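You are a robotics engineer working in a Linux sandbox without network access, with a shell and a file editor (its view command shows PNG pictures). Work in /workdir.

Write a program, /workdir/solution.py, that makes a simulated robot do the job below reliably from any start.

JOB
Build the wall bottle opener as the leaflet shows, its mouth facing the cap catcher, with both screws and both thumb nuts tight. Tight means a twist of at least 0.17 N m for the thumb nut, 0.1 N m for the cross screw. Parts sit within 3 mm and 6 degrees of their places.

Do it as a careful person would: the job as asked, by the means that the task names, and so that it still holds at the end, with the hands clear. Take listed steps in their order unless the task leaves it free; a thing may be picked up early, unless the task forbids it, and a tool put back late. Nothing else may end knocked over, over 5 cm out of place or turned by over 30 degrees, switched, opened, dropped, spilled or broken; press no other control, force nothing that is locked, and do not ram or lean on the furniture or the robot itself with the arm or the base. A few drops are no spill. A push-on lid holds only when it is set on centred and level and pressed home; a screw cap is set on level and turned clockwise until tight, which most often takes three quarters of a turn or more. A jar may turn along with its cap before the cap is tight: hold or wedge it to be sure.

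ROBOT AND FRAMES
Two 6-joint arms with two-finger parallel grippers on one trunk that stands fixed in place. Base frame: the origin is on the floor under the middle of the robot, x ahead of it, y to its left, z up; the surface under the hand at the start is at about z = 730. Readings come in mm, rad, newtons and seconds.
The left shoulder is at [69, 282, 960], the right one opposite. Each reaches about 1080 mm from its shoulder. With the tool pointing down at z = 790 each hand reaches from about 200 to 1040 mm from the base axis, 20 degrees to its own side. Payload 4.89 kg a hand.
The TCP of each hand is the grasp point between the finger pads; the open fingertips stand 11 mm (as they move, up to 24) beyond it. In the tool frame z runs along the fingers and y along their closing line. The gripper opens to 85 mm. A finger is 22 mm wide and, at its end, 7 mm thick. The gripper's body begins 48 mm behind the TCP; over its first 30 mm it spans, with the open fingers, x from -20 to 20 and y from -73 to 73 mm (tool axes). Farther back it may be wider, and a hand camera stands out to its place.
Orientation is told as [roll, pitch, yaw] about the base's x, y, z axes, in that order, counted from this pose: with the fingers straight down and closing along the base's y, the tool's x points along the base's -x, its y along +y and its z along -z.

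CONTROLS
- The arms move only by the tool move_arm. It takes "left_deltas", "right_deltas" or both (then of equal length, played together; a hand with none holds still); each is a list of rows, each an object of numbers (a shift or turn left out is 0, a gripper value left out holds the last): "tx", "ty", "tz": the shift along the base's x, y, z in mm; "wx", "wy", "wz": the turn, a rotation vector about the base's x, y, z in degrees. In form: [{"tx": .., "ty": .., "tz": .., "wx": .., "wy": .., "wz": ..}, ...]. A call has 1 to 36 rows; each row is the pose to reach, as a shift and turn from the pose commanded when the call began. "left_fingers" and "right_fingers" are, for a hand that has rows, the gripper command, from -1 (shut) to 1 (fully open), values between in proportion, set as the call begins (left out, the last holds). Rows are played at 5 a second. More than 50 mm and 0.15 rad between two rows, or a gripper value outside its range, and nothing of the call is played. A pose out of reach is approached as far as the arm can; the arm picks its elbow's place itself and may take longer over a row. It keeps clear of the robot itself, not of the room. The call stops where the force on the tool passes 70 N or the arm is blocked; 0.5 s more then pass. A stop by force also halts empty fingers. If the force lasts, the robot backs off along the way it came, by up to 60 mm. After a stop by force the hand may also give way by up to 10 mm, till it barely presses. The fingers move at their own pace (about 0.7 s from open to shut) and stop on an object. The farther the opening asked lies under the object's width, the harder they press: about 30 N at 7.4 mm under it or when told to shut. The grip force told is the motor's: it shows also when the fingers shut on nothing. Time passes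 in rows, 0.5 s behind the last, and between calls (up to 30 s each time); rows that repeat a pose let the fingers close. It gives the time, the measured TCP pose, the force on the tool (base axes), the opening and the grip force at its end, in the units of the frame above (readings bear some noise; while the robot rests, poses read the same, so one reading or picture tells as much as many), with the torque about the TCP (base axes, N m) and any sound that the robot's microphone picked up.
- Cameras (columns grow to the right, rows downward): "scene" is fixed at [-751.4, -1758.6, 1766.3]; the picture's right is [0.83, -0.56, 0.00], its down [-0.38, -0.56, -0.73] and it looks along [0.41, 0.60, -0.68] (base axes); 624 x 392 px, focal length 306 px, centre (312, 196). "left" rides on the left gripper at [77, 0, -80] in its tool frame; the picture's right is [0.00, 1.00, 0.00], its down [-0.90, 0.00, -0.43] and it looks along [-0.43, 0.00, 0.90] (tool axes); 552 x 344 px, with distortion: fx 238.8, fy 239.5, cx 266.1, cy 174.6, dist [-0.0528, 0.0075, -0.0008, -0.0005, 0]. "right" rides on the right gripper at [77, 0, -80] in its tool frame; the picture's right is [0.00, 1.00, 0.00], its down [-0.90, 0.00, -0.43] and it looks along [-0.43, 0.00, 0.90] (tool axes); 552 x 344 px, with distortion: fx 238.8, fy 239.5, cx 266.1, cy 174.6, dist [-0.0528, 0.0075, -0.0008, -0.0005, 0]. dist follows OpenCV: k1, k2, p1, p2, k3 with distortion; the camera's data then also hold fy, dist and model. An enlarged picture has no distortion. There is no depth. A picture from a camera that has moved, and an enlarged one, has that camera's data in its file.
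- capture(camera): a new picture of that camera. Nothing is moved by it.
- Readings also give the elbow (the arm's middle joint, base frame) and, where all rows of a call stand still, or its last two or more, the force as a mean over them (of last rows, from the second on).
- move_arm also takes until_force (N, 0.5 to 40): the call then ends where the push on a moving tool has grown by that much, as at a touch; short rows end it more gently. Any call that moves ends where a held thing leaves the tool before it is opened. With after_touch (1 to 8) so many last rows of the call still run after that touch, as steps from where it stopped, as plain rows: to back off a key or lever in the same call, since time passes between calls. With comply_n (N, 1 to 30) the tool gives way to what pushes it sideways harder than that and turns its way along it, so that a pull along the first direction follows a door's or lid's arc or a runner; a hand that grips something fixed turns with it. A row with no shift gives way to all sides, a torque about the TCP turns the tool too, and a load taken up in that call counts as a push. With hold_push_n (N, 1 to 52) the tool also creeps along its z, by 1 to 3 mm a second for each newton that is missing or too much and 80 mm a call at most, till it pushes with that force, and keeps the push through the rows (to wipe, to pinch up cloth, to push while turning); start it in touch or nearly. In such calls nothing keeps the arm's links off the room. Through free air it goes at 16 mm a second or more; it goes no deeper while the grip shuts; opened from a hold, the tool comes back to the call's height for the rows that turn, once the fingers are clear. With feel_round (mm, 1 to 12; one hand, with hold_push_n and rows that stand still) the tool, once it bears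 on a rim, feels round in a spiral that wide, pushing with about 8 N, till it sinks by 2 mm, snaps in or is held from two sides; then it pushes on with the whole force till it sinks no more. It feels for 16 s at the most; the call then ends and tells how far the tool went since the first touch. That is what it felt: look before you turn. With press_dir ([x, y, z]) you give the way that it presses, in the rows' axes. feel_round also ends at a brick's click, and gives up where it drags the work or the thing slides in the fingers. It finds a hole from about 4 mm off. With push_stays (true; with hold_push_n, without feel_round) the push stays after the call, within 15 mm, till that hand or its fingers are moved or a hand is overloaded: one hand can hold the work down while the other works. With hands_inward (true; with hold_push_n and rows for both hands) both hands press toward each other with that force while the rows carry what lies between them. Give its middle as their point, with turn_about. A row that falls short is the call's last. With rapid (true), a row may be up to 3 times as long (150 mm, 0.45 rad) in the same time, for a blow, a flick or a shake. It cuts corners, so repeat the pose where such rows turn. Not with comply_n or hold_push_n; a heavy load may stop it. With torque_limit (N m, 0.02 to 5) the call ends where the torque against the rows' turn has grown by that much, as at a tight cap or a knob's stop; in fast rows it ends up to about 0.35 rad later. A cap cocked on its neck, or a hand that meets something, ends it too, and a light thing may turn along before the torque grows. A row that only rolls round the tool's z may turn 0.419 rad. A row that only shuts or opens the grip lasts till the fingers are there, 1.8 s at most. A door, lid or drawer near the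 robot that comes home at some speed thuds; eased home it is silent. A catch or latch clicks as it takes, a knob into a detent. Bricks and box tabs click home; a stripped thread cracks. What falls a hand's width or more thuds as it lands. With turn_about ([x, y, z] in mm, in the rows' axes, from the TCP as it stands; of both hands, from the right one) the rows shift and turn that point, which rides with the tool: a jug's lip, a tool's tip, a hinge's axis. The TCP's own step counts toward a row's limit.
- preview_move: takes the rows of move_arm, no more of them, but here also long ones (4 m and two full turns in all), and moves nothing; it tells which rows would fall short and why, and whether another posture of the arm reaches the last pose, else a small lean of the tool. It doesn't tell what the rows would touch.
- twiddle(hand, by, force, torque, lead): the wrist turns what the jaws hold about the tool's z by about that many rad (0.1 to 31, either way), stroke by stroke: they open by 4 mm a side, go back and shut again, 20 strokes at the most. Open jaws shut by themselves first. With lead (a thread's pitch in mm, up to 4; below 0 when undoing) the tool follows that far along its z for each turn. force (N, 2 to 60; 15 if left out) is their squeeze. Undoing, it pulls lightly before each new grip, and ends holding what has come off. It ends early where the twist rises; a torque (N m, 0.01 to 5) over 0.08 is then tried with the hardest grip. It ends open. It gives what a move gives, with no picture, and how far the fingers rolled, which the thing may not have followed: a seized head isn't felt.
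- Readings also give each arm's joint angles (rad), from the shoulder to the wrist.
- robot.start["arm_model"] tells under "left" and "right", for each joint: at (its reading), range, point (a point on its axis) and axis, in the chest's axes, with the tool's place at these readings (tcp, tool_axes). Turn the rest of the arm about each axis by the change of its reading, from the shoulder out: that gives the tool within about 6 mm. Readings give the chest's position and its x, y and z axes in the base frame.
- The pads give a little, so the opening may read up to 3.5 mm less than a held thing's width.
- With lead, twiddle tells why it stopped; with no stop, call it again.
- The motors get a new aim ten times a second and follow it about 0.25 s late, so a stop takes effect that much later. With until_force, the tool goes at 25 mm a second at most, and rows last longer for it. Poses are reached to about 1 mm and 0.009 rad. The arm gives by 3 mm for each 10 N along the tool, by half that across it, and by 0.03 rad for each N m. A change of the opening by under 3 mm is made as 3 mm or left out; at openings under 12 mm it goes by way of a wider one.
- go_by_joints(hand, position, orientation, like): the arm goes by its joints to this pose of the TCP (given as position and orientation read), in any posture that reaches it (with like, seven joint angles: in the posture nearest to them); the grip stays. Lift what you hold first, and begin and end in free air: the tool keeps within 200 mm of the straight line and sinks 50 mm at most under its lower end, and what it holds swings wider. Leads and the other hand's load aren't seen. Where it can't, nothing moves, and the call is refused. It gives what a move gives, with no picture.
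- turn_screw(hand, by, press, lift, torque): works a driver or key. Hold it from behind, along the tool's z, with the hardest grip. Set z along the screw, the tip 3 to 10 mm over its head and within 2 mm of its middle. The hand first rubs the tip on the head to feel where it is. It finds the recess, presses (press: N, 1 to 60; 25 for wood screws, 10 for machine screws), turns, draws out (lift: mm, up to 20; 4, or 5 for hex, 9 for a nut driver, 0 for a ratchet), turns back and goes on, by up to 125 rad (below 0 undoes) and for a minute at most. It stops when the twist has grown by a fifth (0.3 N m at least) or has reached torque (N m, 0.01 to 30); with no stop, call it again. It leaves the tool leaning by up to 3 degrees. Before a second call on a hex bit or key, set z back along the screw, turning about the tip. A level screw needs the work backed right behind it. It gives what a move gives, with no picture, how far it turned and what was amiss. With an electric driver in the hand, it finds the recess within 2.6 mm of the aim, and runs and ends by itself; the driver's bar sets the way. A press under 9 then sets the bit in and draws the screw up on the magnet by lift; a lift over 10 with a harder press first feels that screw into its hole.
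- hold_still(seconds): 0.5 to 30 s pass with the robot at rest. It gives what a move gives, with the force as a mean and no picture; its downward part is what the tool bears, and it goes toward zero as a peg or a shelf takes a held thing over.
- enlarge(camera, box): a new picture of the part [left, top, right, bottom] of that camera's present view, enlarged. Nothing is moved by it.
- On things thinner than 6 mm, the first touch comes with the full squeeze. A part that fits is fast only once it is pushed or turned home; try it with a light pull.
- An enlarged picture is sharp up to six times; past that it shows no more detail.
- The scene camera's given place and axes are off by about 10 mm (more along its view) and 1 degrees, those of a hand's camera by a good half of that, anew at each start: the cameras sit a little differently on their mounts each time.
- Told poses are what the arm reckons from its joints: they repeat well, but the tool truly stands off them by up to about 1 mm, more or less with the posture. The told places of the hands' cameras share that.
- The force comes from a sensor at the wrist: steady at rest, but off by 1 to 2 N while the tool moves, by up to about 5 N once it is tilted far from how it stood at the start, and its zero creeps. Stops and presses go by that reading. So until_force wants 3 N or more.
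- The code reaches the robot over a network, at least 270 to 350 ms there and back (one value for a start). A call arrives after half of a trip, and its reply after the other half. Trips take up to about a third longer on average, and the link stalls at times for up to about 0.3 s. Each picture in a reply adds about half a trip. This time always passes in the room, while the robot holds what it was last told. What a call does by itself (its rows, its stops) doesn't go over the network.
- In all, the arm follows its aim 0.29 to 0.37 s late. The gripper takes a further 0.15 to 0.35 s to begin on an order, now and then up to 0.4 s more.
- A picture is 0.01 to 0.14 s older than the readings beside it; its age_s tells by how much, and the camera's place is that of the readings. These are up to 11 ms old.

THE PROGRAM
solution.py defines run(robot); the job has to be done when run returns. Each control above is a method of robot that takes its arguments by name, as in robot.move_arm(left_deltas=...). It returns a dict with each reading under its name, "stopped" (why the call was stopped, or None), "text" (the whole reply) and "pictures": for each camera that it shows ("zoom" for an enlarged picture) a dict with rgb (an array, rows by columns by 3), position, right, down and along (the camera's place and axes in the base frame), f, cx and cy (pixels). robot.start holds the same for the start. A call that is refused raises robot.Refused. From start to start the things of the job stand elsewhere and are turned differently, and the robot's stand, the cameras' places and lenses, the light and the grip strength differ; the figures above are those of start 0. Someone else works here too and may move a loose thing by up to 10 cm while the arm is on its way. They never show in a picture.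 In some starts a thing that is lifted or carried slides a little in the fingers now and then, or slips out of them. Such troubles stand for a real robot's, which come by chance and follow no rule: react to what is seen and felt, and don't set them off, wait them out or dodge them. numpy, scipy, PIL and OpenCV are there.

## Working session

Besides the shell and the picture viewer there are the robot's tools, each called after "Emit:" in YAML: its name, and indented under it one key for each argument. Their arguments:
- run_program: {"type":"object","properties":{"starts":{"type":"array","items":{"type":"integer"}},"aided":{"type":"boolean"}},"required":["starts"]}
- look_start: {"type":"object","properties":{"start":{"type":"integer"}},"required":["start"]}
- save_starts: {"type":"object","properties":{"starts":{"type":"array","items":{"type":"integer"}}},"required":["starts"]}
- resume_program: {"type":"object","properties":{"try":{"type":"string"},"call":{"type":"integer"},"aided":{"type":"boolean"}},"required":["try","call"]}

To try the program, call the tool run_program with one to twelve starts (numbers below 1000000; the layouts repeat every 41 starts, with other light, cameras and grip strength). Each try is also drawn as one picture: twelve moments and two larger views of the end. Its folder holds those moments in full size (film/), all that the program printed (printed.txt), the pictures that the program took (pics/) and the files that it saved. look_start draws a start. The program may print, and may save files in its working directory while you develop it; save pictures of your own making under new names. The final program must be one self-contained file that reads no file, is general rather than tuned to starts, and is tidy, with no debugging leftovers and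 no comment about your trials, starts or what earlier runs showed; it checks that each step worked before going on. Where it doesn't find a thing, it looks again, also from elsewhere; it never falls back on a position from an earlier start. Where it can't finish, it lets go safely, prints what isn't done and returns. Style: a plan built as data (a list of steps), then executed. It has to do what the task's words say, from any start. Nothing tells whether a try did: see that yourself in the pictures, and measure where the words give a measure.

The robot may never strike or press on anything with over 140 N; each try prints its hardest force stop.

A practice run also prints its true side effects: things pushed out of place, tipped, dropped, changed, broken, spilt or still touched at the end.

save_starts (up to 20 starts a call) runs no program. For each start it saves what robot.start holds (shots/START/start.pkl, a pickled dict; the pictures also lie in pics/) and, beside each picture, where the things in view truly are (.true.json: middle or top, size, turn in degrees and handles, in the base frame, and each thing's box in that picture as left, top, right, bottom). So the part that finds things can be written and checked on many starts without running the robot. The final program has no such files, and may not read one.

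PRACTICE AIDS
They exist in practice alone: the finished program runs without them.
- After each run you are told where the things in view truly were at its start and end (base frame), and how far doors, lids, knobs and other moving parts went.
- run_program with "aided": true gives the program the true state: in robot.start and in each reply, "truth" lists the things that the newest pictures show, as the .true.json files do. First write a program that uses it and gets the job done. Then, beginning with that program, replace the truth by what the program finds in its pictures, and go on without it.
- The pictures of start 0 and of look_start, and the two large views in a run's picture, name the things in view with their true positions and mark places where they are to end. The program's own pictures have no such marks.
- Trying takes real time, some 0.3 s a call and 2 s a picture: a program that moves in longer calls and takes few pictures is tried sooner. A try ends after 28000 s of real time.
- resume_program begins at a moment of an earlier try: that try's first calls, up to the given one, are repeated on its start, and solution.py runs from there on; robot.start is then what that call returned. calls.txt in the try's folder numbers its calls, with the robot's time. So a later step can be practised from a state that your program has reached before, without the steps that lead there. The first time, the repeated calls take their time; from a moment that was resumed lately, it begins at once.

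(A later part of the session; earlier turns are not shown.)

```bash
cd /workdir && cat src/d_parts.py src/e_plan.py
```

```text
# ---------------------------------------------------------------------------------------------------------------------
# The parts. Each has its origin in the middle of its foot as it stands when fitted.
# ---------------------------------------------------------------------------------------------------------------------

BOARD_TOP, POCKET_FLOOR, GROOVE_FLOOR, NOTCH_FLOOR, SLAT_TOP, STUD_TOP = 20.0, 17.0, 14.0, 64.0, 76.0, 82.0
POCKET_X, SCREW_Y, SIDE_X, SIDE_Y, BOTTOM_X, STUDS_X = -75.0, 31.0, 92.0, 52.0, 130.0, (66.0, 118.0)
FLANGE, HOOD_Y = 4.0, 20.3
HOOD = [(-23, 4), (-16.5, 22), (-5.5, 28.5), (8, 32), (22, 30), (22, 4)]


def both(half):
    return -half, half


def board_shape():
    shape = Shape()
    shape.solid(both(150), both(65), (0, BOARD_TOP), foot=False)
    shape.rim((POCKET_X - 26.6, POCKET_X + 26.6), both(40.6), BOARD_TOP)
    for s in (-1, 1):
        shape.line((39.6, 57.4 * s, BOARD_TOP), (144.4, 57.4 * s, BOARD_TOP))
        shape.line((39.6, 46.6 * s, BOARD_TOP), (124, 46.6 * s, BOARD_TOP))
        shape.line((39.6, 46.6 * s, BOARD_TOP), (39.6, 57.4 * s, BOARD_TOP))
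        shape.line((BOTTOM_X + 5.4 * s, -46, BOARD_TOP), (BOTTOM_X + 5.4 * s, 46, BOARD_TOP))
        shape.ring(vec(POCKET_X, SCREW_Y * s, POCKET_FLOOR), 2.5, 12)
    for radius in (4.5, 8):
        shape.ring(vec(-131, 0, BOARD_TOP), radius)
    return shape


def opener_shape():
    shape = Shape()
    shape.solid(both(26), both(40), (0, FLANGE))
    shape.boxes += [block((-16, 21.5), both(HOOD_Y - 0.3), (3, 21)), block((-5, 21.5), both(HOOD_Y - 0.3), (3, 28))]
    faces = [unit(vec(a[1] - b[1], 0, b[0] - a[0])) for a, b in zip(HOOD, HOOD[1:])]
    for s in (-1, 1):
        shape.ring(vec(0, SCREW_Y * s, FLANGE), 3.4, 14)
        for a, b, face in zip(HOOD, HOOD[1:], faces):
            shape.line((a[0], HOOD_Y * s, a[1]), (b[0], HOOD_Y * s, b[1]), Y * s, face, inset=0.5)
        shape.line((-23, HOOD_Y * s, FLANGE), (22, HOOD_Y * s, FLANGE), Y * s, Y * s)
        shape.line((22, 17 * s, FLANGE), (22, 17 * s, 21.5), X, X)
    shape.line((22, -HOOD_Y, 30), (22, HOOD_Y, 30), X, Z)
    shape.line((22, -17, 21.5), (22, 17, 21.5), X, X)
    return shape


def side_shape():
    shape = Shape()
    shape.boxes.append(block(both(4.8), both(51.8), (0.2, 49.8)))
    outline = [(-52, 0), (-52, 56), (-43.5, 56), (-43.5, 50), (-8.5, 50), (-8.5, 56), (8.5, 56), (8.5, 50), (43.5, 50),
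               (43.5, 56), (52, 56), (52, 0), (-52, 0)]
    faces = [unit(vec(0, a[1] - b[1], b[0] - a[0])) for a, b in zip(outline, outline[1:])]
    for a, b, face, next_face in zip(outline, outline[1:], faces, faces[1:] + faces[:1]):
        shape.line((-5, *b), (5, *b), face, next_face, spacing=1.5)
        for s in (-1, 1):
            shape.line((5 * s, *a), (5 * s, *b), X * s, face)
    return shape


def plain_shape(x, y, z, hole=None):
    shape = Shape()
    shape.solid(both(x / 2), both(y / 2), (0, z))
    if hole:
        shape.ring(Z * z, hole / 2)
        shape.ring(Z * 0, hole / 2, face=-Z)
    return shape


SCREW_SHAPE = Round([(0, 0), (2.1, 0), (2.8, 1.4), (2.8, 10.7), (5.45, 10.7), (5.45, 13.7), (3.8, 15.2), (0, 15.2)],
                    spacing=0.5)
NUT_SHAPE = Round([(0, 0), (6.5, 0), (6.5, 5), (12.3, 5), (12.3, 14.5), (11.5, 15), (0, 15)],
                  [(3.3, 15, (0, 1)), (3.3, 0, (0, -1))])
DRIVER_SHAPE = Round([(0, 0), (0.8, 0), (2.8, 2.6), (2.9, 98), (8, 98), (12.4, 103), (12.5, 123), (15.6, 140), (16.3, 190),
                      (14.5, 198), (10, 202), (4, 204), (0, 204)],
                     [(2.9, 15, (1, 0)), (12.5, 123, (1, 0)), (16.3, 187, (1, 0))], spacing=1.5)


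@dataclass(eq=False)
class Grip:
    """The tool's pose in a thing's frame, the width that it pinches, and whether the thing can be fitted in this grip."""
    tool: np.ndarray
    width: float
    cost: float
    final: bool


def pinches(point, closing, approach, width, leans=(0,), spots=((0, 8),), cost=0.0, final=True):
    """Grips on a point, leaned about the closing line. A spot is where the point lies on the pads: how far toward
    their leading edge, and how far behind their tip."""
    grips = []
    for lean, (across, depth), flip in itertools.product(leans, spots, (1, -1)):
        z = turn(closing * lean) @ approach
        R = np.column_stack([np.cross(flip * closing, z), flip * closing, z])
        spot = vec(-across * flip * (np.sign(lean) or 1), 0, fingertip(width) - depth)
        grips.append(Grip(pose(vec(*point) - R @ spot, R), width, cost + abs(across) / 20, final))
    return grips


def half_turns(middle, *axes):
    return [np.eye(4)] + [pose(middle) @ pose(R=turn(180 * axis)) @ pose(-middle) for axis in axes]


def disc(radius, z):
    """Boxes that together make up a disc."""
    return [(flat(0, 0, 0, yaw), block(both(radius), both(0.42 * radius), z)) for yaw in (0, 45, 90, 135)]


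def upright(*boxes):
    return [(np.eye(4), box) for box in boxes]


@dataclass(eq=False)
class Kind:
    """Bulk is a list of (pose, box). Twins are the poses in which it is the same. Rests are its tilts, as rotation
    vectors, when laid on the table on the way."""
    name: str
    shape: object
    bulk: list
    grips: list = field(default_factory=list)
    twins: list = field(default_factory=lambda: [np.eye(4)])
    rests: list = field(default_factory=lambda: [Z * 0])

    def __post_init__(self):
        self.corners = np.concatenate([apply(T, list(itertools.product(*box.T))) for T, box in self.bulk])
        self.middle = (self.corners.min(0) + self.corners.max(0)) / 2
        self.radius = np.linalg.norm(self.corners - self.middle, axis=1).max()
        self.turned = isinstance(self.shape, Round)

    def lying(self, R, x, y, floor=TABLE):
        """Its pose with these axes, its middle over a point and its lowest point on the floor."""
        if self.turned:
            lowest = (self.shape.outline @ vec(-np.hypot(*R[2, :2]), R[2, 2])).min()
        else:
            lowest = (self.corners @ R[2]).min()
        return pose((*(vec(x, y) - R[:2] @ self.middle), floor - lowest), R)


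SPINS = [flat(0, 0, 0, yaw) for yaw in range(0, 360, 15)]
LEANS = (0, -15, 15, -30, 30, -42, 42)
SCREW_HEAD, SCREW_LENGTH, SCREW_TILT = 12.2, 15.2, 74.5

BOARD = Kind("backboard", board_shape(), upright(
    block(both(150), both(65), (0, BOARD_TOP)), *[block((x - 3, x + 3), both(3), (0, STUD_TOP)) for x in STUDS_X]))
OPENER = Kind("opener", opener_shape(),
              upright(block(both(26), both(40), (0, FLANGE)), block((-23, 22), both(HOOD_Y), (0, 22)),
                      block((-11, 22), both(HOOD_Y), (0, 32))),
              pinches((4, 0, 20), Y, -Z, 2 * HOOD_Y, LEANS, [(0, 9)])
              + pinches((0, 0, 3), X, -Z, 52, LEANS[1:], [(8.5, 1)], cost=2, final=False))
SIDE = Kind("side panel", side_shape(),
            upright(block(both(5), both(52), (0, 50)),
                    *[block(both(5), y, (0, 56)) for y in ((-52, -43.5), both(8.5), (43.5, 52))]),
            pinches((0, 0, 43), X, -Z, 10, LEANS, [(0, 12)]), half_turns(Z * 28, Z))
BOTTOM = Kind("bottom panel", plain_shape(10, 93, 49), upright(block(both(5), both(46.5), (0, 49))),
              pinches((0, 25, 39), X, -Z, 10, LEANS, [(0, 10)]) + pinches((0, -25, 39), X, -Z, 10, LEANS, [(0, 10)]),
              half_turns(Z * 24.5, X, Y, Z))
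SLAT = Kind("slat", plain_shape(34, 122, 12, hole=7), upright(block(both(17), both(61), (0, 12))),
            pinches((0, 0, 9), X, -Z, 34, spots=[(0, 3.5)])
            + [grip for y in (0, -30, 30)
               for grip in pinches((0, y, 8), X, -Z, 34, LEANS[1:], [(6, 3.5)], cost=0.5 + abs(y) / 50, final=False)]
            + [grip for y in (-30, 30) for grip in pinches((0, y, 9), X, -Z, 34, spots=[(0, 3.5)], cost=1)],
            half_turns(Z * 6, X, Y, Z))
SCREW = Kind("screw", SCREW_SHAPE, disc(3, (0, 11)) + disc(5.45, (10.7, SCREW_LENGTH)),
             pinches((0, 0, SCREW_HEAD), Y, -Z, 10.9, (14,), [(-7.2, 2.8)])
             + pinches((0, 0, SCREW_HEAD), Y, -Z, 10.9, (SCREW_TILT,), [(0, 4.3)], final=False)
             + pinches((0, 0, SCREW_HEAD), Y, -Z, 10.9, (30, 45, 60), [(-7.5, 3)], final=False)
             + pinches((0, 0, SCREW_HEAD), Y, -Z, 10.9, (90, 105, 118), [(7.5, 3)], final=False),
             SPINS, [Y * SCREW_TILT])
NUT = Kind("thumb nut", NUT_SHAPE, disc(6.5, (0, 5)) + disc(12.5, (5, 15)),
           pinches((0, 0, 10), Y, -Z, 25, spots=[(0, 5)])
           + pinches((0, 0, 10), Y, -Z, 25, range(15, 181, 15), [(0, 4), (-7, 3), (7, 3)], cost=0.3, final=False),
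           SPINS, [Y * 0, Y * 90])
DRIVER_COLLAR = pinches((0, 0, 113), Y, -Z, 25, (90, 75, 105, 60, 120), [(0, 6)])
DRIVER_HANDLE = pinches((0, 0, 166), Y, -Z, 32, (90, 75, 105, 60, 120), [(0, 8)])
DRIVER_BUTT = pinches((0, 0, 180), Y, -Z, 32, spots=[(0, 19)])
DRIVER = Kind("screwdriver", DRIVER_SHAPE, disc(3, (0, 98)) + disc(12.5, (98, 130)) + disc(16.3, (130, 204)),
              DRIVER_COLLAR + DRIVER_HANDLE, SPINS, [Y * 87.3])
RACK = Kind("panel rack", plain_shape(131, 70, 26), upright(block(both(65.5), both(35), (0, 26))))
SCREW_BLOCK = Kind("screw block", plain_shape(90, 40, 22), upright(block(both(45), both(20), (0, 22))))
NUT_BOARD = Kind("nut board", plain_shape(110, 50, 18), upright(block(both(55), both(25), (0, 26))))
LEAFLET = Kind("leaflet", None, [(pose(R=turn(Y * 20)), block((0, 6), both(212), (0, 295)))])


# ---------------------------------------------------------------------------------------------------------------------
# Room for the arm, and the choice of grips
# ---------------------------------------------------------------------------------------------------------------------

MAP_CORNER, MAP_SIZE = vec(300, -800), (1000, 1600)


@dataclass(eq=False)
class Thing:
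    kind: Kind
    pose: np.ndarray
    place: np.ndarray = None

    @property
    def middle(self):
        return apply(self.pose, self.kind.middle)


def skin(box, spacing):
    """Points all over a box."""
    axes = [np.linspace(a, b, int(np.ceil((b - a) / spacing)) + 1) for a, b in box.T]
    points = np.array(list(itertools.product(*axes)))
    return points[np.any((points == box[0]) | (points == box[1]), axis=1)]


FINGER = np.r_[skin(block(both(11), (0, 7), (-7, 0)), 5), skin(block(both(11), (0, 14), (-38, -7)), 6)]
KNUCKLE = np.r_[skin(block(both(14), (0, 26), (-52, -39)), 13), skin(block(both(20), (0, 30), (-72, -58)), 14)]
BODY = np.concatenate(
    [skin(box, 18) for box in (block(both(20), both(68), (-98, -66)), block((-57, -30), both(18), (-125, -83)),
                               block((60, 99), both(14), (-118, -83)))]
    + [[39 * along(a) + z * Z for a in range(0, 360, 24) for z in range(-205, -99, 21)]])
BALL = 48 * unit(np.array([p for p in itertools.product((-1, 0, 1), (-1, 0, 1), (-1, 0)) if any(p)], float))


def carried(poses, points):
    return points @ np.swapaxes(poses[:, :3, :3], 1, 2) + poses[:, None, :3, 3]


class Relief:
    """The height of everything on the table, mm by mm."""

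    def __init__(self, things):
        self.heights = np.full(MAP_SIZE, TABLE, np.float32)
        self.widened = {0: self.heights}
        for thing in things:
            for T, box in thing.kind.bulk:
                self.add(thing.pose @ T, box)

    def add(self, T, box):
        corners = apply(T, list(itertools.product(*box.T)))[:, :2] - MAP_CORNER
        low, high = (np.clip(c, 0, MAP_SIZE).astype(int) for c in (corners.min(0), corners.max(0) + 2))
        x, y = np.mgrid[low[0]:high[0], low[1]:high[1]]
        feet = apply(inv(T), np.stack([x + MAP_CORNER[0], y + MAP_CORNER[1], 0 * x], -1))
        up = np.where(np.abs(T[2, :3]) < 1e-9, 1e-9, T[2, :3])
        a, b = (box[0] - feet) / up, (box[1] - feet) / up
        bottom, top = np.minimum(a, b).max(-1), np.maximum(a, b).min(-1)
        self.heights[x, y] = np.maximum(self.heights[x, y], np.where(top >= bottom, top, 0))

    def at(self, points, margin=0):
        """The greatest height within a margin of each point."""
        if margin not in self.widened:
            self.widened[margin] = cv2.dilate(
                self.heights, cv2.getStructuringElement(cv2.MORPH_ELLIPSE, (2 * margin + 1,) * 2))
        cells = np.clip(np.round(points[..., :2] - MAP_CORNER), 0, np.subtract(MAP_SIZE, 1)).astype(int)
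        return self.widened[margin][cells[..., 0], cells[..., 1]]

    def above(self, points, margin):
        return (points[..., 2] - self.at(points, margin)).min(-1)

    def room(self, hand, poses, width, opening, margin=1):
        """How far the hand could sink from each pose while its fingers are anywhere from a width to an opening."""
        def pair(points, span):
            points = points + vec(0, span / 2, fingertip(width))
            return np.r_[points, points * vec(1, -1, 1)]
        fingers = np.concatenate([pair(FINGER, span) for span in np.linspace(width, opening, 2 + int(opening - width) // 16)])
        middle, ahead, link = hand.wrist(poses)
        elbow_side = hand.sign * np.cross(Z, ahead)
        joints = np.stack([middle, middle - 50 * link] + [middle - 105 * link + s * elbow_side for s in (0, 45, 90, 135)], 1)
        return np.min([self.above(carried(poses, fingers), margin),
                       self.above(carried(poses, np.r_[pair(KNUCKLE, opening), BODY]), 8) - 4,
                       self.above((joints[:, :, None] + BALL).reshape(len(poses), -1, 3), 20) - 15], axis=0)

    def shows(self, point, eye):
        path = point + np.outer(np.arange(4, 200, 2), unit(eye - point))
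        return self.above(path, 0) > 0


def holds(relief, hand, T, kind, grips, hardness=1.0):
    """For each grip, the best tool pose for a thing at this pose, and its cost; that is infinite if none will do."""
    costs, best = np.full(len(grips), np.inf), np.zeros((len(grips), 4, 4))
    for i, grip in enumerate(grips):
        poses = T @ np.array(kind.twins) @ grip.tool
        poses = poses[(np.abs(poses[:, 2, 1]) < 0.27) & (poses[:, 2, 2] < -0.4)]
        poses = poses[hand.reaches(poses) & hand.reaches(poses + pose(Z * 70) - np.eye(4))] if len(poses) else poses
        poses = poses[relief.room(hand, poses, grip.width, grip.width + 6) > 0.3] if len(poses) else poses
        if len(poses):
            tight = relief.room(hand, poses, grip.width, grip.width + 9, margin=3) < 0
            cost = (hardness * (np.degrees(np.arccos(np.clip(-poses[:, 2, 2], -1, 1))) / 45) ** 2 + 10 * np.abs(poses[:, 2, 1])
                    + 0.8 * tight + 0.5 * ~hand.reaches(poses, 25) + 0.4 * (hand.roll(poses) / 170) ** 2)
            costs[i], best[i] = cost.min() + grip.cost / 2, poses[cost.argmin()]
    return costs, best


@dataclass
class Leg:
    """One carry: by this hand in this grip, from one tool pose to another, where the thing then has its pose."""
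    hand: Hand
    grip: Grip
    start: np.ndarray
    end: np.ndarray
    pose: np.ndarray
    last: bool


def next_leg(relief, hands, thing, goal, stops, hardness=2.0):
    """The first carry of the cheapest way to bring a thing to its goal, if need be by way of stops on the table."""
    kind, stop_cost = thing.kind, 2.5
    final = np.array([0 if grip.final else np.inf for grip in kind.grips])

    def table(T, hardness=1.0):
        costs, poses = zip(*[holds(relief, hand, T, kind, kind.grips, hardness) for hand in hands])
        return np.array(costs), np.array(poses)

    (first, starts), (last, ends) = table(thing.pose), table(goal, hardness)
    options = [(first + last + final, ends, goal, True)]
    if options[0][0].min() > (last + final).min() + stop_cost + 1.5:
        tables = [table(T) for T in stops]
        onward = np.array([(costs + last + final).min() for costs, _ in tables])
        between = np.array([[(a + b).min() for b, _ in tables] for a, _ in tables])
        for _ in range(2):
            onward = np.minimum(onward, (between + onward + stop_cost).min(1))
        options += [(first + costs + stop_cost + rest, poses, T, False) for T, (costs, poses), rest in zip(stops, tables, onward)]
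    costs, poses, T, is_last = min(options, key=lambda option: option[0].min())
    if np.isinf(costs.min()):
        raise Setback(f"there is no way to take the {kind.name}")
    h, g = np.unravel_index(costs.argmin(), costs.shape)
    return Leg(hands[h], kind.grips[g], starts[h, g], poses[h, g], T, is_last)
```

```bash
cd /workdir && cat src/g_bench.py src/h_jobs.py
```

```text
# ---------------------------------------------------------------------------------------------------------------------
# The bench: where things are, and how the hands look at them, take them and put them down
# ---------------------------------------------------------------------------------------------------------------------


@dataclass
class Load:
    thing: Thing
    grip: Grip
    held: np.ndarray


def level(T):
    """The same pose of a turned thing, spun about its axis till its y is level."""
    axis = T[:3, 2]
    y = unit(np.cross(Z, axis)) if abs(axis[2]) < 0.999 else unit(np.cross(axis, X))
    return pose(T[:3, 3], np.column_stack([np.cross(y, axis), y, axis]))


def nearest_twin(kind, T, goal):
    """The pose that is the same as the goal for this kind and takes the least turn from a pose."""
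    if kind.turned:
        return pose(goal[:3, 3], swing(T[:3, 2], goal[:3, 2]) @ T[:3, :3])
    return min((goal @ twin for twin in kind.twins), key=lambda twin: gap(twin, T)[1])


class Bench:
    def __init__(self, robot):
        self.robot = robot
        self.hands = [Hand(robot, "left"), Hand(robot, "right")]
        self.things = []

    def all(self, kind):
        return [thing for thing in self.things if thing.kind is kind]

    @property
    def board(self):
        return self.all(BOARD)[0]

    def other(self, hand):
        return self.hands[hand is self.hands[0]]

    def update(self):
        """What is fitted goes with the board, and what is held with its hand."""
        for thing in self.things:
            if thing.place is not None:
                thing.pose = self.board.pose @ thing.place
        for hand in self.hands:
            if hand.load:
                hand.load.thing.pose = hand.pose @ hand.load.held

    def relief(self, *without):
        self.update()
        without += tuple(hand.load.thing for hand in self.hands if hand.load)
        return Relief([thing for thing in self.things if thing not in without])

    # Moving about

    def lift_for(self, hand, poses, relief, opening):
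        """How much higher than each pose the hand and its load have to be to pass over everything."""
        poses = np.array(poses)
        spans = sorted((hand.opening, hand.opening if opening is None else opening))
        room = relief.room(hand, poses, *spans, margin=8) - 12
        lowest = poses[:, 2, 3] + 24 * poses[:, 2, 2] - 11
        if hand.load:
            kind = hand.load.thing.kind
            points = carried(poses @ hand.load.held, np.concatenate([apply(T, skin(box, 9)) for T, box in kind.bulk]))
            room = np.minimum(room, relief.above(points, 8) - 12)
            lowest = np.minimum(lowest, points[..., 2].min(1))
        return -np.minimum(room, lowest - TABLE - 36)

    def travel(self, hand, goal, opening=None):
        """Goes up, across and down to a pose, no higher than is needed, while the other hand waits aside."""
        if gap(self.other(hand).aim, self.rest_pose(self.other(hand)))[0] > 10 and not self.other(hand).load:
            self.park(self.other(hand))
        self.cross(hand, goal, opening)

    def rest_pose(self, hand):
        return pose((450, 470 * hand.sign, 1000), tool_axes())

    def park(self, hand):
        self.cross(hand, self.rest_pose(hand))

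    def cross(self, hand, goal, opening=None):
        relief, start = self.relief(), hand.aim
        middle = (start[:3, 3] + goal[:3, 3]) / 2
        toward_base = unit((hand.base - middle) * vec(1, 1, 0))
        detours = [middle + toward_base * distance + Z * 40 for distance in (0, 100, 200, -100)]
        for via in [[]] + [[pose(p, tool_axes(hand.heading(p)))] for p in detours]:
            stages = [start] + via + [goal]
            line = [start] + [T for a, b in zip(stages, stages[1:]) for T in hand.between(a, b, 8, 4)]
            heights = np.array([T[2, 3] for T in line])
            lift = self.lift_for(hand, line, relief, opening)
            floor = (heights + lift)[lift > 0].max(initial=0)
            stages = [shifted(T, Z * max(0, floor - T[2, 3])) for T in stages]
            across = [T for a, b in zip(stages, stages[1:]) for T in hand.between(a, b)]
            if hand.reaches(np.array(across), -3).all():
                break
        else:
            raise Setback(f"the {hand.side} hand has no way there")
        rise = hand.between(start, stages[0], 20) + stages[:1] if gap(start, stages[0])[0] > 1 else []
        sink = stages[-1:] * 2 + hand.between(stages[-1], goal, 20) if gap(goal, stages[-1])[0] > 1 else []
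        if rise and opening is not None:
            hand.follow(rise)
            rise = []
        hand.follow(rise + across + sink, opening)

    # Looking

    def fit(self, thing, views, slack, reaches=(5, 3, 2, 1, 0.7), start=None, about=None, lens_slack=(0,) * 6):
        """Fits a thing to pictures, leaving out what other things hide. The slack counts about the base's axes through
        the thing's middle, unless a frame is given."""
        self.update()
        start = thing.pose if start is None else start
        middle = apply(start, thing.kind.middle)
        near = [other for other in self.things if other is not thing and other.kind is not LEAFLET
                and np.linalg.norm(other.middle - middle) < other.kind.radius + thing.kind.radius + 80]
        for view in views:
            view.screens = [(other.pose @ T, [box]) for other in near for T, box in other.kind.bulk]
        about = pose(middle) if about is None else about
        result = fit(views, thing.kind.shape, start, slack, reaches, about, lens_slack)
        DEV.fit(thing, views, start, result)  # DEV
        return result

    def vantages(self, hand, point, span, relief):
        """Tool poses from which the camera sees a point, the best first."""
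        heading, found = hand.heading(point), []
        for yaw, lean, offset, extra in itertools.product(range(-135, 136, 45), (0, 15, 30, 42), (25, -20), (0, 45, 100)):
            R = tool_axes(heading + yaw, lean, heading)
            T = pose(point - R @ vec(offset, 0, 60 + 0.35 * span + extra), R)
            found.append((lean / 20 + abs(yaw) / 150 + extra / 40 + (offset < 0) / 2, T))
        poses = np.array([T for _, T in sorted(found, key=lambda pair: pair[0])])
        poses = poses[hand.reaches(poses, 5)]
        poses = poses[relief.room(hand, poses, 85, 85, margin=8) > 12] if len(poses) else poses
        return [T for T in poses if relief.shows(point, apply(T, CAMERA_MOUNT[:3, 3]))]

    def survey_spot(self, point, span, hand=None, without=()):
        """Two close pictures of a place, from two sides, and the hand that took them."""
        relief = self.relief(*without)
        free = [hand] if hand else [h for h in self.hands if not h.load]
        for hand in sorted(free, key=lambda h: np.linalg.norm(point - h.base)):
            poses = self.vantages(hand, point, span, relief)
            sights = [apply(T, CAMERA_MOUNT[:3, 3]) - point for T in poses]
            if len(poses) > 1:
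                second = next((T for T, s in zip(poses, sights) if angle_between(s, sights[0]) > 24), poses[-1])
                views = []
                for T in (second, poses[0]):
                    self.travel(hand, T, MAX_OPENING)
                    views.append(hand.look(point, span))
                return views, hand
        raise Setback("there is no place to look from")

    def inspect(self, thing, hand=None):
        """Looks closely at a loose thing and finds just how it lies."""
        span = 2 * thing.kind.radius + 40
        views, hand = self.survey_spot(thing.middle, span, hand, [thing])
        thing.pose = DEV.recognise(self, thing, views)  # DEV

    def calibrate(self, hand):
        """Finds how the camera sits on its hand, from pictures of the board from several sides."""
        middle = self.board.middle * vec(1, 1, 0) + Z * (TABLE + 150)
        while not hand.reaches(pose(middle + Z * 90, tool_axes(hand.heading(middle))), 10):
            middle += 10 * unit((hand.base - middle) * vec(1, 1, 0))
        heading, views = hand.heading(middle), []
        for lift, yaw, lean in ((90, 0, 0), (0, -110, 0), (0, 0, 22), (0, 110, 0)):
            T = pose(middle + Z * lift - 2 * lean * along(heading), tool_axes(heading + yaw, lean, heading))
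            self.travel(hand, T, MAX_OPENING)
            views.append(hand.look(apply(self.board.pose, Z * BOARD_TOP), 270))
        result = self.fit(self.board, views, LEVEL, (10, 8, 6, 4, 3, 2, 2, 1.5, 1, 0.7, 0.7), lens_slack=(6, 6, 6, .7, .7, .7))
        if result.support < 0.5:
            raise Setback("the board is not where it was seen")
        hand.lens_error = inv(views[0].tool @ CAMERA_MOUNT) @ views[0].frame
        self.board.pose = shifted(result.pose, Z * (TABLE - result.pose[2, 3]))
        DEV.log("lens", hand.side, hand.lens_error[:3, 3], rotvec_of(hand.lens_error[:3, :3]), result.pose[:3, 3])  # DEV

    # Taking and putting down

    def free_spots(self, kind, count=3):
        """Places on the table that both hands reach and that have the most room round them."""
        taken = (self.relief(*self.all(kind)[:0]).heights > TABLE).astype(np.uint8)
        room = cv2.distanceTransform(1 - taken, cv2.DIST_L2, 3)
        spots = [vec(x, y) for x in range(500, 801, 20) for y in range(-380, 381, 20)]
        spots.sort(key=lambda p: -min(room[tuple((p - MAP_CORNER).astype(int))], 150) + 0.1 * np.linalg.norm(p - (600, 0)))
        chosen = []
        for p in spots:
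            if room[tuple((p - MAP_CORNER).astype(int))] > kind.radius + 15 and all(np.linalg.norm(p - q) > 130 for q in chosen):
                chosen.append(p)
        return chosen[:count]

    def stops(self, kind):
        return [kind.lying(turn(Z * heading) @ turn(rest), *spot) for spot in self.free_spots(kind) for rest in kind.rests
                for heading in (range(0, 360, 45) if rest.any() or not kind.turned else [0])]

    def take(self, hand, thing, grip, tool):
        """Picks a thing up with the tool at this pose, after a last look at it from just above."""
        kind, relief = thing.kind, self.relief(thing)
        tool_on_thing = inv(thing.pose) @ tool
        lift = max(self.lift_for(hand, [tool], self.relief(), MAX_OPENING)[0], 25)
        self.travel(hand, shifted(tool, Z * lift), MAX_OPENING)
        seen = self.fit(thing, [hand.look(thing.middle, 2 * kind.radius + 16)], (3, 3, 0.2, 0, 0, 5), (4, 2.5, 1.5, 1, 0.6))
        if seen.support < 0.3 or np.linalg.norm(apply(seen.pose, kind.middle) - thing.middle) > 5:
            raise Setback(f"the {kind.name} is not where it was seen")
        thing.pose, tool = seen.pose, seen.pose @ tool_on_thing
        opening = next((grip.width + spare for spare in (14, 10)
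                        if relief.room(hand, tool[None], grip.width, grip.width + spare, margin=3)[0] > 0), grip.width + 6)
        hand.follow([shifted(tool, Z * lift)] * 4, opening)
        hand.settle(shifted(tool, Z * (lift - 10)))
        if hand.feel(Z * (tool[2, 3] - hand.pose[2, 3]), force=5, step=5):
            if hand.pose[2, 3] > tool[2, 3] + 3:
                raise Setback(f"the fingers met something above the {kind.name}")
            hand.move(shifted(hand.aim, Z * 1.0))
        self.grasp(hand, thing, grip)
        hand.move(shifted(hand.aim, Z * 25), step=10)
        self.check_load(hand)

    def grasp(self, hand, thing, grip):
        """Shuts the fingers, which centre the thing between them."""
        hand.fingers(0)
        DEV.log("grasp", thing.kind.name, hand.side, "opening", hand.opening, "of", grip.width, "force", hand.force)  # DEV
        if abs(hand.opening + 1 - grip.width) > 3.2:
            hand.fingers(min(max(grip.width, hand.opening) + 8, MAX_OPENING))
            raise Setback(f"the fingers missed the {thing.kind.name}")
        held = inv(hand.pose) @ thing.pose
        ideal = min((inv(twin @ grip.tool) for twin in thing.kind.twins), key=lambda T: gap(T, held)[1])
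        pinched = apply(inv(ideal), vec(0, 0, fingertip(grip.width) - 6))
        R = swing(held[:3, :3] @ ideal[1, :3], Y) @ held[:3, :3]
        hand.load = Load(thing, grip, pose(apply(held, pinched) * vec(1, 0, 1) - R @ pinched, R))
        thing.place = None

    def check_load(self, hand, view=None):
        """Makes sure that the hand still has its load, and finds how it sits in the fingers."""
        load = hand.load
        kind = load.thing.kind
        if hand.opening < load.grip.width - 4.5:
            hand.load = None
            raise Setback(f"the {kind.name} slipped out of the fingers")
        self.update()
        view = view or hand.look(load.thing.middle, 2 * kind.radius + 10)
        pads = hand.pose @ pose(Z * (fingertip(load.grip.width) - 6))
        near = self.fit(load.thing, [view], (0.5, 0.5, 0.3, 0.5, 1, 0.5), (1, 0.7, 0.5, 0.5), about=pads)
        far = self.fit(load.thing, [view], (2, 0.5, 2, 0.7, 4, 0.7), (3, 2, 1.5, 1, 0.6, 0.5), about=pads)
        seen = far if far.support > near.support + 0.08 else near
        load.held = inv(hand.pose) @ seen.pose
        self.update()

    def let_go(self, hand, spare=8.0):
        load, hand.load = hand.load, None
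        load.thing.pose = hand.pose @ load.held
        hand.fingers(load.grip.width + spare)
        hand.move(shifted(hand.aim, Z * 35), step=12)

    def lay(self, hand, T):
        """Puts the load down on the table at this pose."""
        tool = T @ inv(hand.load.held)
        self.travel(hand, shifted(tool, Z * 12))
        hand.feel(-Z * 16, force=3.5, step=3)
        self.let_go(hand)

    def fetch(self, thing, place):
        """Takes a thing up in a grip in which it can be fitted, laying it down on the way if need be."""
        for _ in range(4):
            self.inspect(thing)
            goal = self.board.pose @ place
            leg = next_leg(self.relief(thing), [h for h in self.hands if not h.load], thing, goal, self.stops(thing.kind))
            DEV.leg(thing, leg)  # DEV
            self.take(leg.hand, thing, leg.grip, leg.start)
            end = nearest_twin(thing.kind, leg.end @ leg.hand.load.held, leg.pose)
            if leg.last:
                return leg.hand, inv(self.board.pose) @ end
            self.lay(leg.hand, end)
        raise Setback(f"the {thing.kind.name} would not come into a good grip")


# ---------------------------------------------------------------------------------------------------------------------
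# The jobs
# ---------------------------------------------------------------------------------------------------------------------


def insert(bench, hand, place, entry, travel, force=5.0):
    """Brings the load over its place on the board and lowers it. Entry is how high over its place it can first meet
    something, and it has to sink by the travel from there."""
    load, board = hand.load, bench.board
    hover = Z * (entry + 4)
    bench.travel(hand, shifted(board.pose @ place @ inv(load.held), hover + Z * 6))
    seen = bench.fit(board, [hand.look(apply(board.pose, place[:3, 3]), 200)], (5, 5, 0.5, 0, 0, 3))
    if seen.support < 0.4:
        raise Setback("the board is not where it was seen")
    board.pose = seen.pose
    bench.check_load(hand)
    tool = board.pose @ place @ inv(load.held)
    hand.settle(shifted(tool, hover))
    miss = hand.pose[:3, 3] - tool[:3, 3]
    hand.feel(-Z * (entry + 7), force, step=3 if entry < 20 else 5)
    DEV.log("insert", load.thing.kind.name, "miss", miss, "at", hand.pose[:3, 3] - tool[:3, 3], "force", hand.force)  # DEV
    for _ in range(3):
        if hand.pose[2, 3] - tool[2, 3] < entry - travel:
            return
        hand.feel_round(3)
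        DEV.log("  felt to", hand.pose[:3, 3] - tool[:3, 3], "force", hand.force)  # DEV
    raise Setback(f"the {load.thing.kind.name} would not go in")


def fit_part(bench, kind, place, entry):
    thing = min((t for t in bench.all(kind) if t.place is None), key=lambda t: t.middle[0])
    hand, place = bench.fetch(thing, place)
    insert(bench, hand, place, entry, entry - 1.5)
    hand.feel(-Z * 9, force=14, step=2)
    DEV.log('  pressed to', (inv(bench.board.pose @ place) @ hand.pose @ hand.load.held)[:3, 3], hand.force)  # DEV
    bench.let_go(hand, 6.5)
    thing.place = place
    DEV.check(bench, hand, thing)  # DEV


def set_screw(bench, y):
    thing = min((t for t in bench.all(SCREW) if t.place is None), key=lambda t: t.middle[0])
    hand, place = bench.fetch(thing, flat(POCKET_X, y, POCKET_FLOOR - 0.5))
    insert(bench, hand, place, FLANGE + 0.5, 2.0, 4.0)
    bench.let_go(hand, 7)
    thing.place = place
    DEV.check(bench, hand, thing)  # DEV


def fit_nut(bench, x):
    thing = min((t for t in bench.all(NUT) if t.place is None), key=lambda t: t.middle[0])
    hand, place = bench.fetch(thing, flat(x, 0, STUD_TOP - 1))
    insert(bench, hand, place, 1, -1.5, 4.0)
    hand.load = None
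    for _ in range(4):
        reply = hand.use("twiddle", by=20, lead=1.0, torque=0.22)
        DEV.log("twiddle", hand.pose[2, 3] - TABLE, reply["stopped"], reply["text"][-300:])  # DEV
        if reply["stopped"]:
            break
    hand.move(shifted(hand.aim, Z * 35), step=12)
    thing.place = flat(x, 0, SLAT_TOP)
    DEV.check(bench, hand, thing)  # DEV
```

```bash
cd /workdir && cat dev/devtools.py dev/exp2.py dev/common.py dev/ov.py dev/planall.py dev/build.sh; ls runs/015_start0 | head -20; ls start0/pics runs/002_start1/pics
```

```text
class Dev:
    """Development only."""
    def __init__(self):
        np.set_printoptions(precision=2, suppress=True, linewidth=250)
        self.truth, self.n, self.t, self.calls, self.lines = {}, 0, 0, 0, open('log.txt', 'w')
        self.keep = True

    def log(self, *a):
        print(f'[{self.t:.0f}s]', *[round(float(v), 2) if isinstance(v, (float, np.floating)) else v for v in a], file=self.lines, flush=True)

    def call(self, hand, options, reply):
        self.t = reply['time']
        if reply['stopped'] and 'until_force' not in options or reply.get('sound') or reply.get('sounds'):
            self.log('  call', hand.side, {k: v for k, v in options.items() if 'deltas' not in k}, reply['stopped'], reply.get('sound'), reply.get('sounds'))

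    def picture(self, hand, reply):
        self.note(reply)
        self.n += 1
        import pickle
        p = dict(reply['pictures']['zoom']); p['rgb'] = cv2.imencode('.png', p['rgb'])[1]
        pickle.dump(dict(pic=p, lens=hand.lens_error, opening=hand.opening, side=hand.side, pose=hand.pose, truth=reply.get('truth')), open(f'v{self.n:03d}.pkl', 'wb'))

    def note(self, reply):
        for t in reply.get('truth', []):
            for k in [k for k in self.truth if k[0] == t['name'] and np.linalg.norm(np.subtract(k[1], t['centre'])) < 8]:
                del self.truth[k]
            self.truth[t['name'], tuple(t['centre'])] = t

    def fit(self, thing, views, start, result):
        if not self.keep:
            return
        m = thing.kind.middle
        self.log(f'  fit v{self.n:03d}', thing.kind.name, 'support', result.support, result.count, 'at', apply(result.pose, m), 'moved', apply(result.pose, m) - apply(start, m), rotvec_of(result.pose[:3, :3] @ start[:3, :3].T))
        view = views[-1]
        im = np.ascontiguousarray(view.rgb.astype(np.uint8))
        p, _ = thing.kind.shape.edges(apply(inv(result.pose), view.eye)); p = apply(result.pose, p)
        if len(p):
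            for u in view.project(p[view.sees(p)]):
                cv2.circle(im, tuple(np.round(u * 16).astype(int)), 9, (0, 255, 255), -1, cv2.LINE_AA, 4)
        cv2.imwrite(f'f{self.n:03d}_{thing.kind.name.split()[0]}.jpg', im[..., ::-1])

    def leg(self, thing, leg):
        self.log('leg', thing.kind.name, leg.hand.side, 'grip', thing.kind.grips.index(leg.grip), 'last' if leg.last else 'stop at %s' % leg.pose[:3, 3], 'lean', angle_between(leg.start[:3, 2], -Z), angle_between(leg.end[:3, 2], -Z))

    def check(self, bench, hand, thing):
        bench.update()
        hand.fingers(85)
        v = hand.look(thing.middle, 2 * thing.kind.radius + 30)
        bench.fit(thing, [v], (3, 3, 3, 3, 3, 3), (3, 2, 1, .7))

    def recognise(self, bench, thing, views):
        starts = [thing.pose]
        if thing.kind is SCREW:
            starts += [pose(thing.middle, turn(Z * a)) @ pose(-thing.middle) @ thing.pose for a in range(45, 360, 45)]
        self.keep = False
        best = max((bench.fit(thing, views, (5, 5, 3, 5, 5, 30), (5, 3, 2, 1, .7), start=T) for T in starts), key=lambda f: f.support)
        self.keep = True
        T = bench.fit(thing, views, (5, 5, 3, 5, 5, 30), (2, 1, .7, .5), start=best.pose).pose
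        kind = thing.kind
        T = level(T) if kind.turned else T
        rest = turn(Z * (heading_of(T[:3, 1]) - 90)) @ turn(kind.rests[0])
        return kind.lying(rest, *apply(T, kind.middle)[:2], 738 if kind in (SIDE, BOTTOM) else TABLE)

    def things(self):
        names = {'oak backboard': BOARD, 'cast opener': OPENER, 'notched catcher side': SIDE, 'catcher bottom': BOTTOM, 'front slat': SLAT, 'cross screw': SCREW,
                 'thumb nut': NUT, 'cross screwdriver': DRIVER, 'panel rack': RACK, 'screw block': SCREW_BLOCK, 'nut board': NUT_BOARD}
        out = []
        for t in self.truth.values():
            c, k = vec(*t['centre']), names.get(t['name'])
            if t['name'] == 'wall opener leaflet':
                out.append(Thing(LEAFLET, flat(c[0] - 96.5, c[1], TABLE)))
            elif k:
                R = turn(Z * (t['yaw'] + 180 * (k in (SCREW, DRIVER)))) @ turn(k.rests[0])
                out.append(Thing(k, k.lying(R, c[0], c[1], 738 if k in (SIDE, BOTTOM) else TABLE)))
        return out


DEV = Dev()


def run(robot):
    b = Bench(robot)
    DEV.note(robot.start)
    L, R = b.hands
    L.move(pose((760, 150, 1060), tool_axes(0, 12)), step=45); L.look()
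    b.things = DEV.things()
    for h in (R, L):
        b.calibrate(h)
    b.things = DEV.things()
    try:
        fit_part(b, OPENER, flat(POCKET_X, 0, POCKET_FLOOR), 3)
        for y in (-SCREW_Y, SCREW_Y):
            set_screw(b, y)
        for y in (-SIDE_Y, SIDE_Y):
            fit_part(b, SIDE, flat(SIDE_X, y, GROOVE_FLOOR, 90), 6)
        fit_part(b, BOTTOM, flat(BOTTOM_X, 0, GROOVE_FLOOR), 56)
        for x in STUDS_X:
            fit_part(b, SLAT, flat(x, 0, NOTCH_FLOOR), 18)
        for x in STUDS_X:
            fit_nut(b, x)
    except Setback as e:
        DEV.log('SETBACK', e)
import pickle,glob,sys,os,time
from PIL import Image, ImageDraw
for _f in sorted(glob.glob('/workdir/src/*.py')): exec(compile(open(_f).read(),_f,'exec'))
np.set_printoptions(precision=2,suppress=True,linewidth=200)
def draw(view,items,scale=1):
    im=cv2.resize(view.rgb.astype(np.uint8),None,fx=scale,fy=scale,interpolation=cv2.INTER_CUBIC)
    for shape,T in items:
        p,_=shape.edges(apply(inv(T),view.eye)); p=apply(T,p); p=p[view.sees(p)]
        for u in (view.project(p)+.5)*scale-.5: cv2.circle(im,tuple(np.round(u*16).astype(int)),12,(0,255,255),-1,cv2.LINE_AA,4)
    return im
def show(ims,cols,name='a',labels=None,scale=1):
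    ims=[np.clip(i,0,255).astype(np.uint8) for i in ims]
    if scale!=1: ims=[cv2.resize(i,None,fx=scale,fy=scale,interpolation=cv2.INTER_AREA) for i in ims]
    h=max(i.shape[0] for i in ims); w=max(i.shape[1] for i in ims)
    out=Image.new('RGB',(w*cols,h*((len(ims)+cols-1)//cols)))
    for k,i in enumerate(ims):
        p=Image.fromarray(i).convert('RGB')
        if labels: ImageDraw.Draw(p).text((3,3),str(labels[k]),fill=(255,255,0))
        out.paste(p,(k%cols*w,k//cols*h))
    out.save(f'/workdir/pics/{name}.png')
def data9():
    return {int(r.split('start')[1]):pickle.load(open(r+'/data.pkl','rb')) for r in glob.glob('/workdir/runs/009*')}
def loadview(run,n):
    d=pickle.load(open(sorted(glob.glob('/workdir/runs/'+run))[-1]+f'/v{n:03d}.pkl','rb'))
    p=dict(d['pic']); p['rgb']=cv2.imdecode(p['rgb'],1)
    return View(p,d['pose'][:3,3],d['lens'],d['opening']),d
import sys,glob
from PIL import Image,ImageDraw
# usage: ov.py rundir cols scale n1 n2 ... (fit overlays / raw views)
run=sorted(glob.glob('/workdir/runs/'+sys.argv[1]))[-1]; cols=int(sys.argv[2]); sc=float(sys.argv[3]); ims=[]
for a in sys.argv[4:]:
    raw=a.endswith('r'); a=a.rstrip('r')
    for n in (range(int(a.split('-')[0]),int(a.split('-')[1])+1) if '-' in a else [int(a)]):
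        fs=[] if raw else sorted(glob.glob(f'{run}/f{n:03d}_*.jpg'))
        if fs: ims+=[(f.split('/')[-1][:-4],Image.open(f)) for f in fs]
        else:
            import pickle,cv2
            ims.append((f'v{n}',Image.fromarray(cv2.imdecode(pickle.load(open(f'{run}/v{n:03d}.pkl','rb'))['pic']['rgb'],1))))
w,h=int(552*sc),int(347*sc); out=Image.new('RGB',(w*cols,h*((len(ims)+cols-1)//cols)))
for k,(l,i) in enumerate(ims):
    i=i.resize((w,h),Image.LANCZOS); ImageDraw.Draw(i).text((3,3),l,fill=(255,255,0)); out.paste(i,(k%cols*w,k//cols*h))
out.save('/workdir/pics/a.png')
exec(open('/workdir/dev/common.py').read()); os.chdir('/tmp'); exec(open('/workdir/dev/devtools.py').read()); os.chdir('/workdir')
import json
class Rb: pass
TR=pickle.load(open('dev/truth9.pkl','rb')) if os.path.exists('dev/truth9.pkl') else {k:d['truth'] for k,d in data9().items()}
pickle.dump(TR,open('dev/truth9.pkl','wb'))
def bench_of(k):
    r=Rb(); r.start=pickle.load(open(f'shots/{k}/start.pkl','rb'))
    b=Bench(r); DEV.truth={}
    for f in glob.glob(f'shots/{k}/pics/*.true.json'):
        tr=json.load(open(f)); DEV.note(dict(truth=tr if isinstance(tr,list) else tr['things']))
    DEV.note(dict(truth=TR.get(k,[]))); b.things=DEV.things()
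    return b
if __name__=='__main__':
  for k in (map(int,sys.argv[1:]) if sys.argv[1:] else range(41)):
    b=bench_of(k)
    out=[]; t0=time.time()
    for kind,place in [(OPENER,flat(POCKET_X,0,17)),(SCREW,flat(-75,-31,16.5)),(SCREW,flat(-75,31,16.5)),(SIDE,flat(92,-52,14,90)),(SIDE,flat(92,52,14,90)),(BOTTOM,flat(130,0,14)),(SLAT,flat(66,0,64)),(SLAT,flat(118,0,64)),(NUT,flat(66,0,81)),(NUT,flat(118,0,81))]:
        th=min((t for t in b.all(kind) if t.place is None),key=lambda t:t.middle[0],default=None)
        if th is None: out.append('?'+kind.name[:3]); continue
        try:
            leg=next_leg(b.relief(th),b.hands,th,b.board.pose@place,b.stops(kind))
            a=angle_between(leg.start[:3,2],-Z)
            if a>1 or not leg.last: out.append(f"{kind.name[:3]}:{leg.hand.side[0]}{'' if leg.last else '*'}{a:.0f}")
        except Setback as e: out.append(f'{kind.name[:3]}:FAIL{np.round(th.middle[:2])}{heading_of(th.pose[:3,1]):.0f}')
        th.place=place
    print(k,*out)
#!/bin/bash
cd /workdir; cat src/*.py dev/devtools.py "$@" > solution.py; python3 -m py_compile solution.py
calls.txt
f005_backboard.jpg
f009_backboard.jpg
f011_opener.jpg
f012_opener.jpg
f013_opener.jpg
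f014_backboard.jpg
f015_opener.jpg
f016_opener.jpg
f018_screw.jpg
f019_screw.jpg
f020_screw.jpg
f022_screw.jpg
f023_screw.jpg
f024_screw.jpg
f025_backboard.jpg
f026_screw.jpg
f027_screw.jpg
f029_screw.jpg
f030_screw.jpg
runs/002_start1/pics:
000_left.json
000_left.png
000_right.json
000_right.png
000_scene.json
000_scene.png

start0/pics:
000_left.json
000_left.png
000_right.json
000_right.png
000_scene.json
000_scene.png
```

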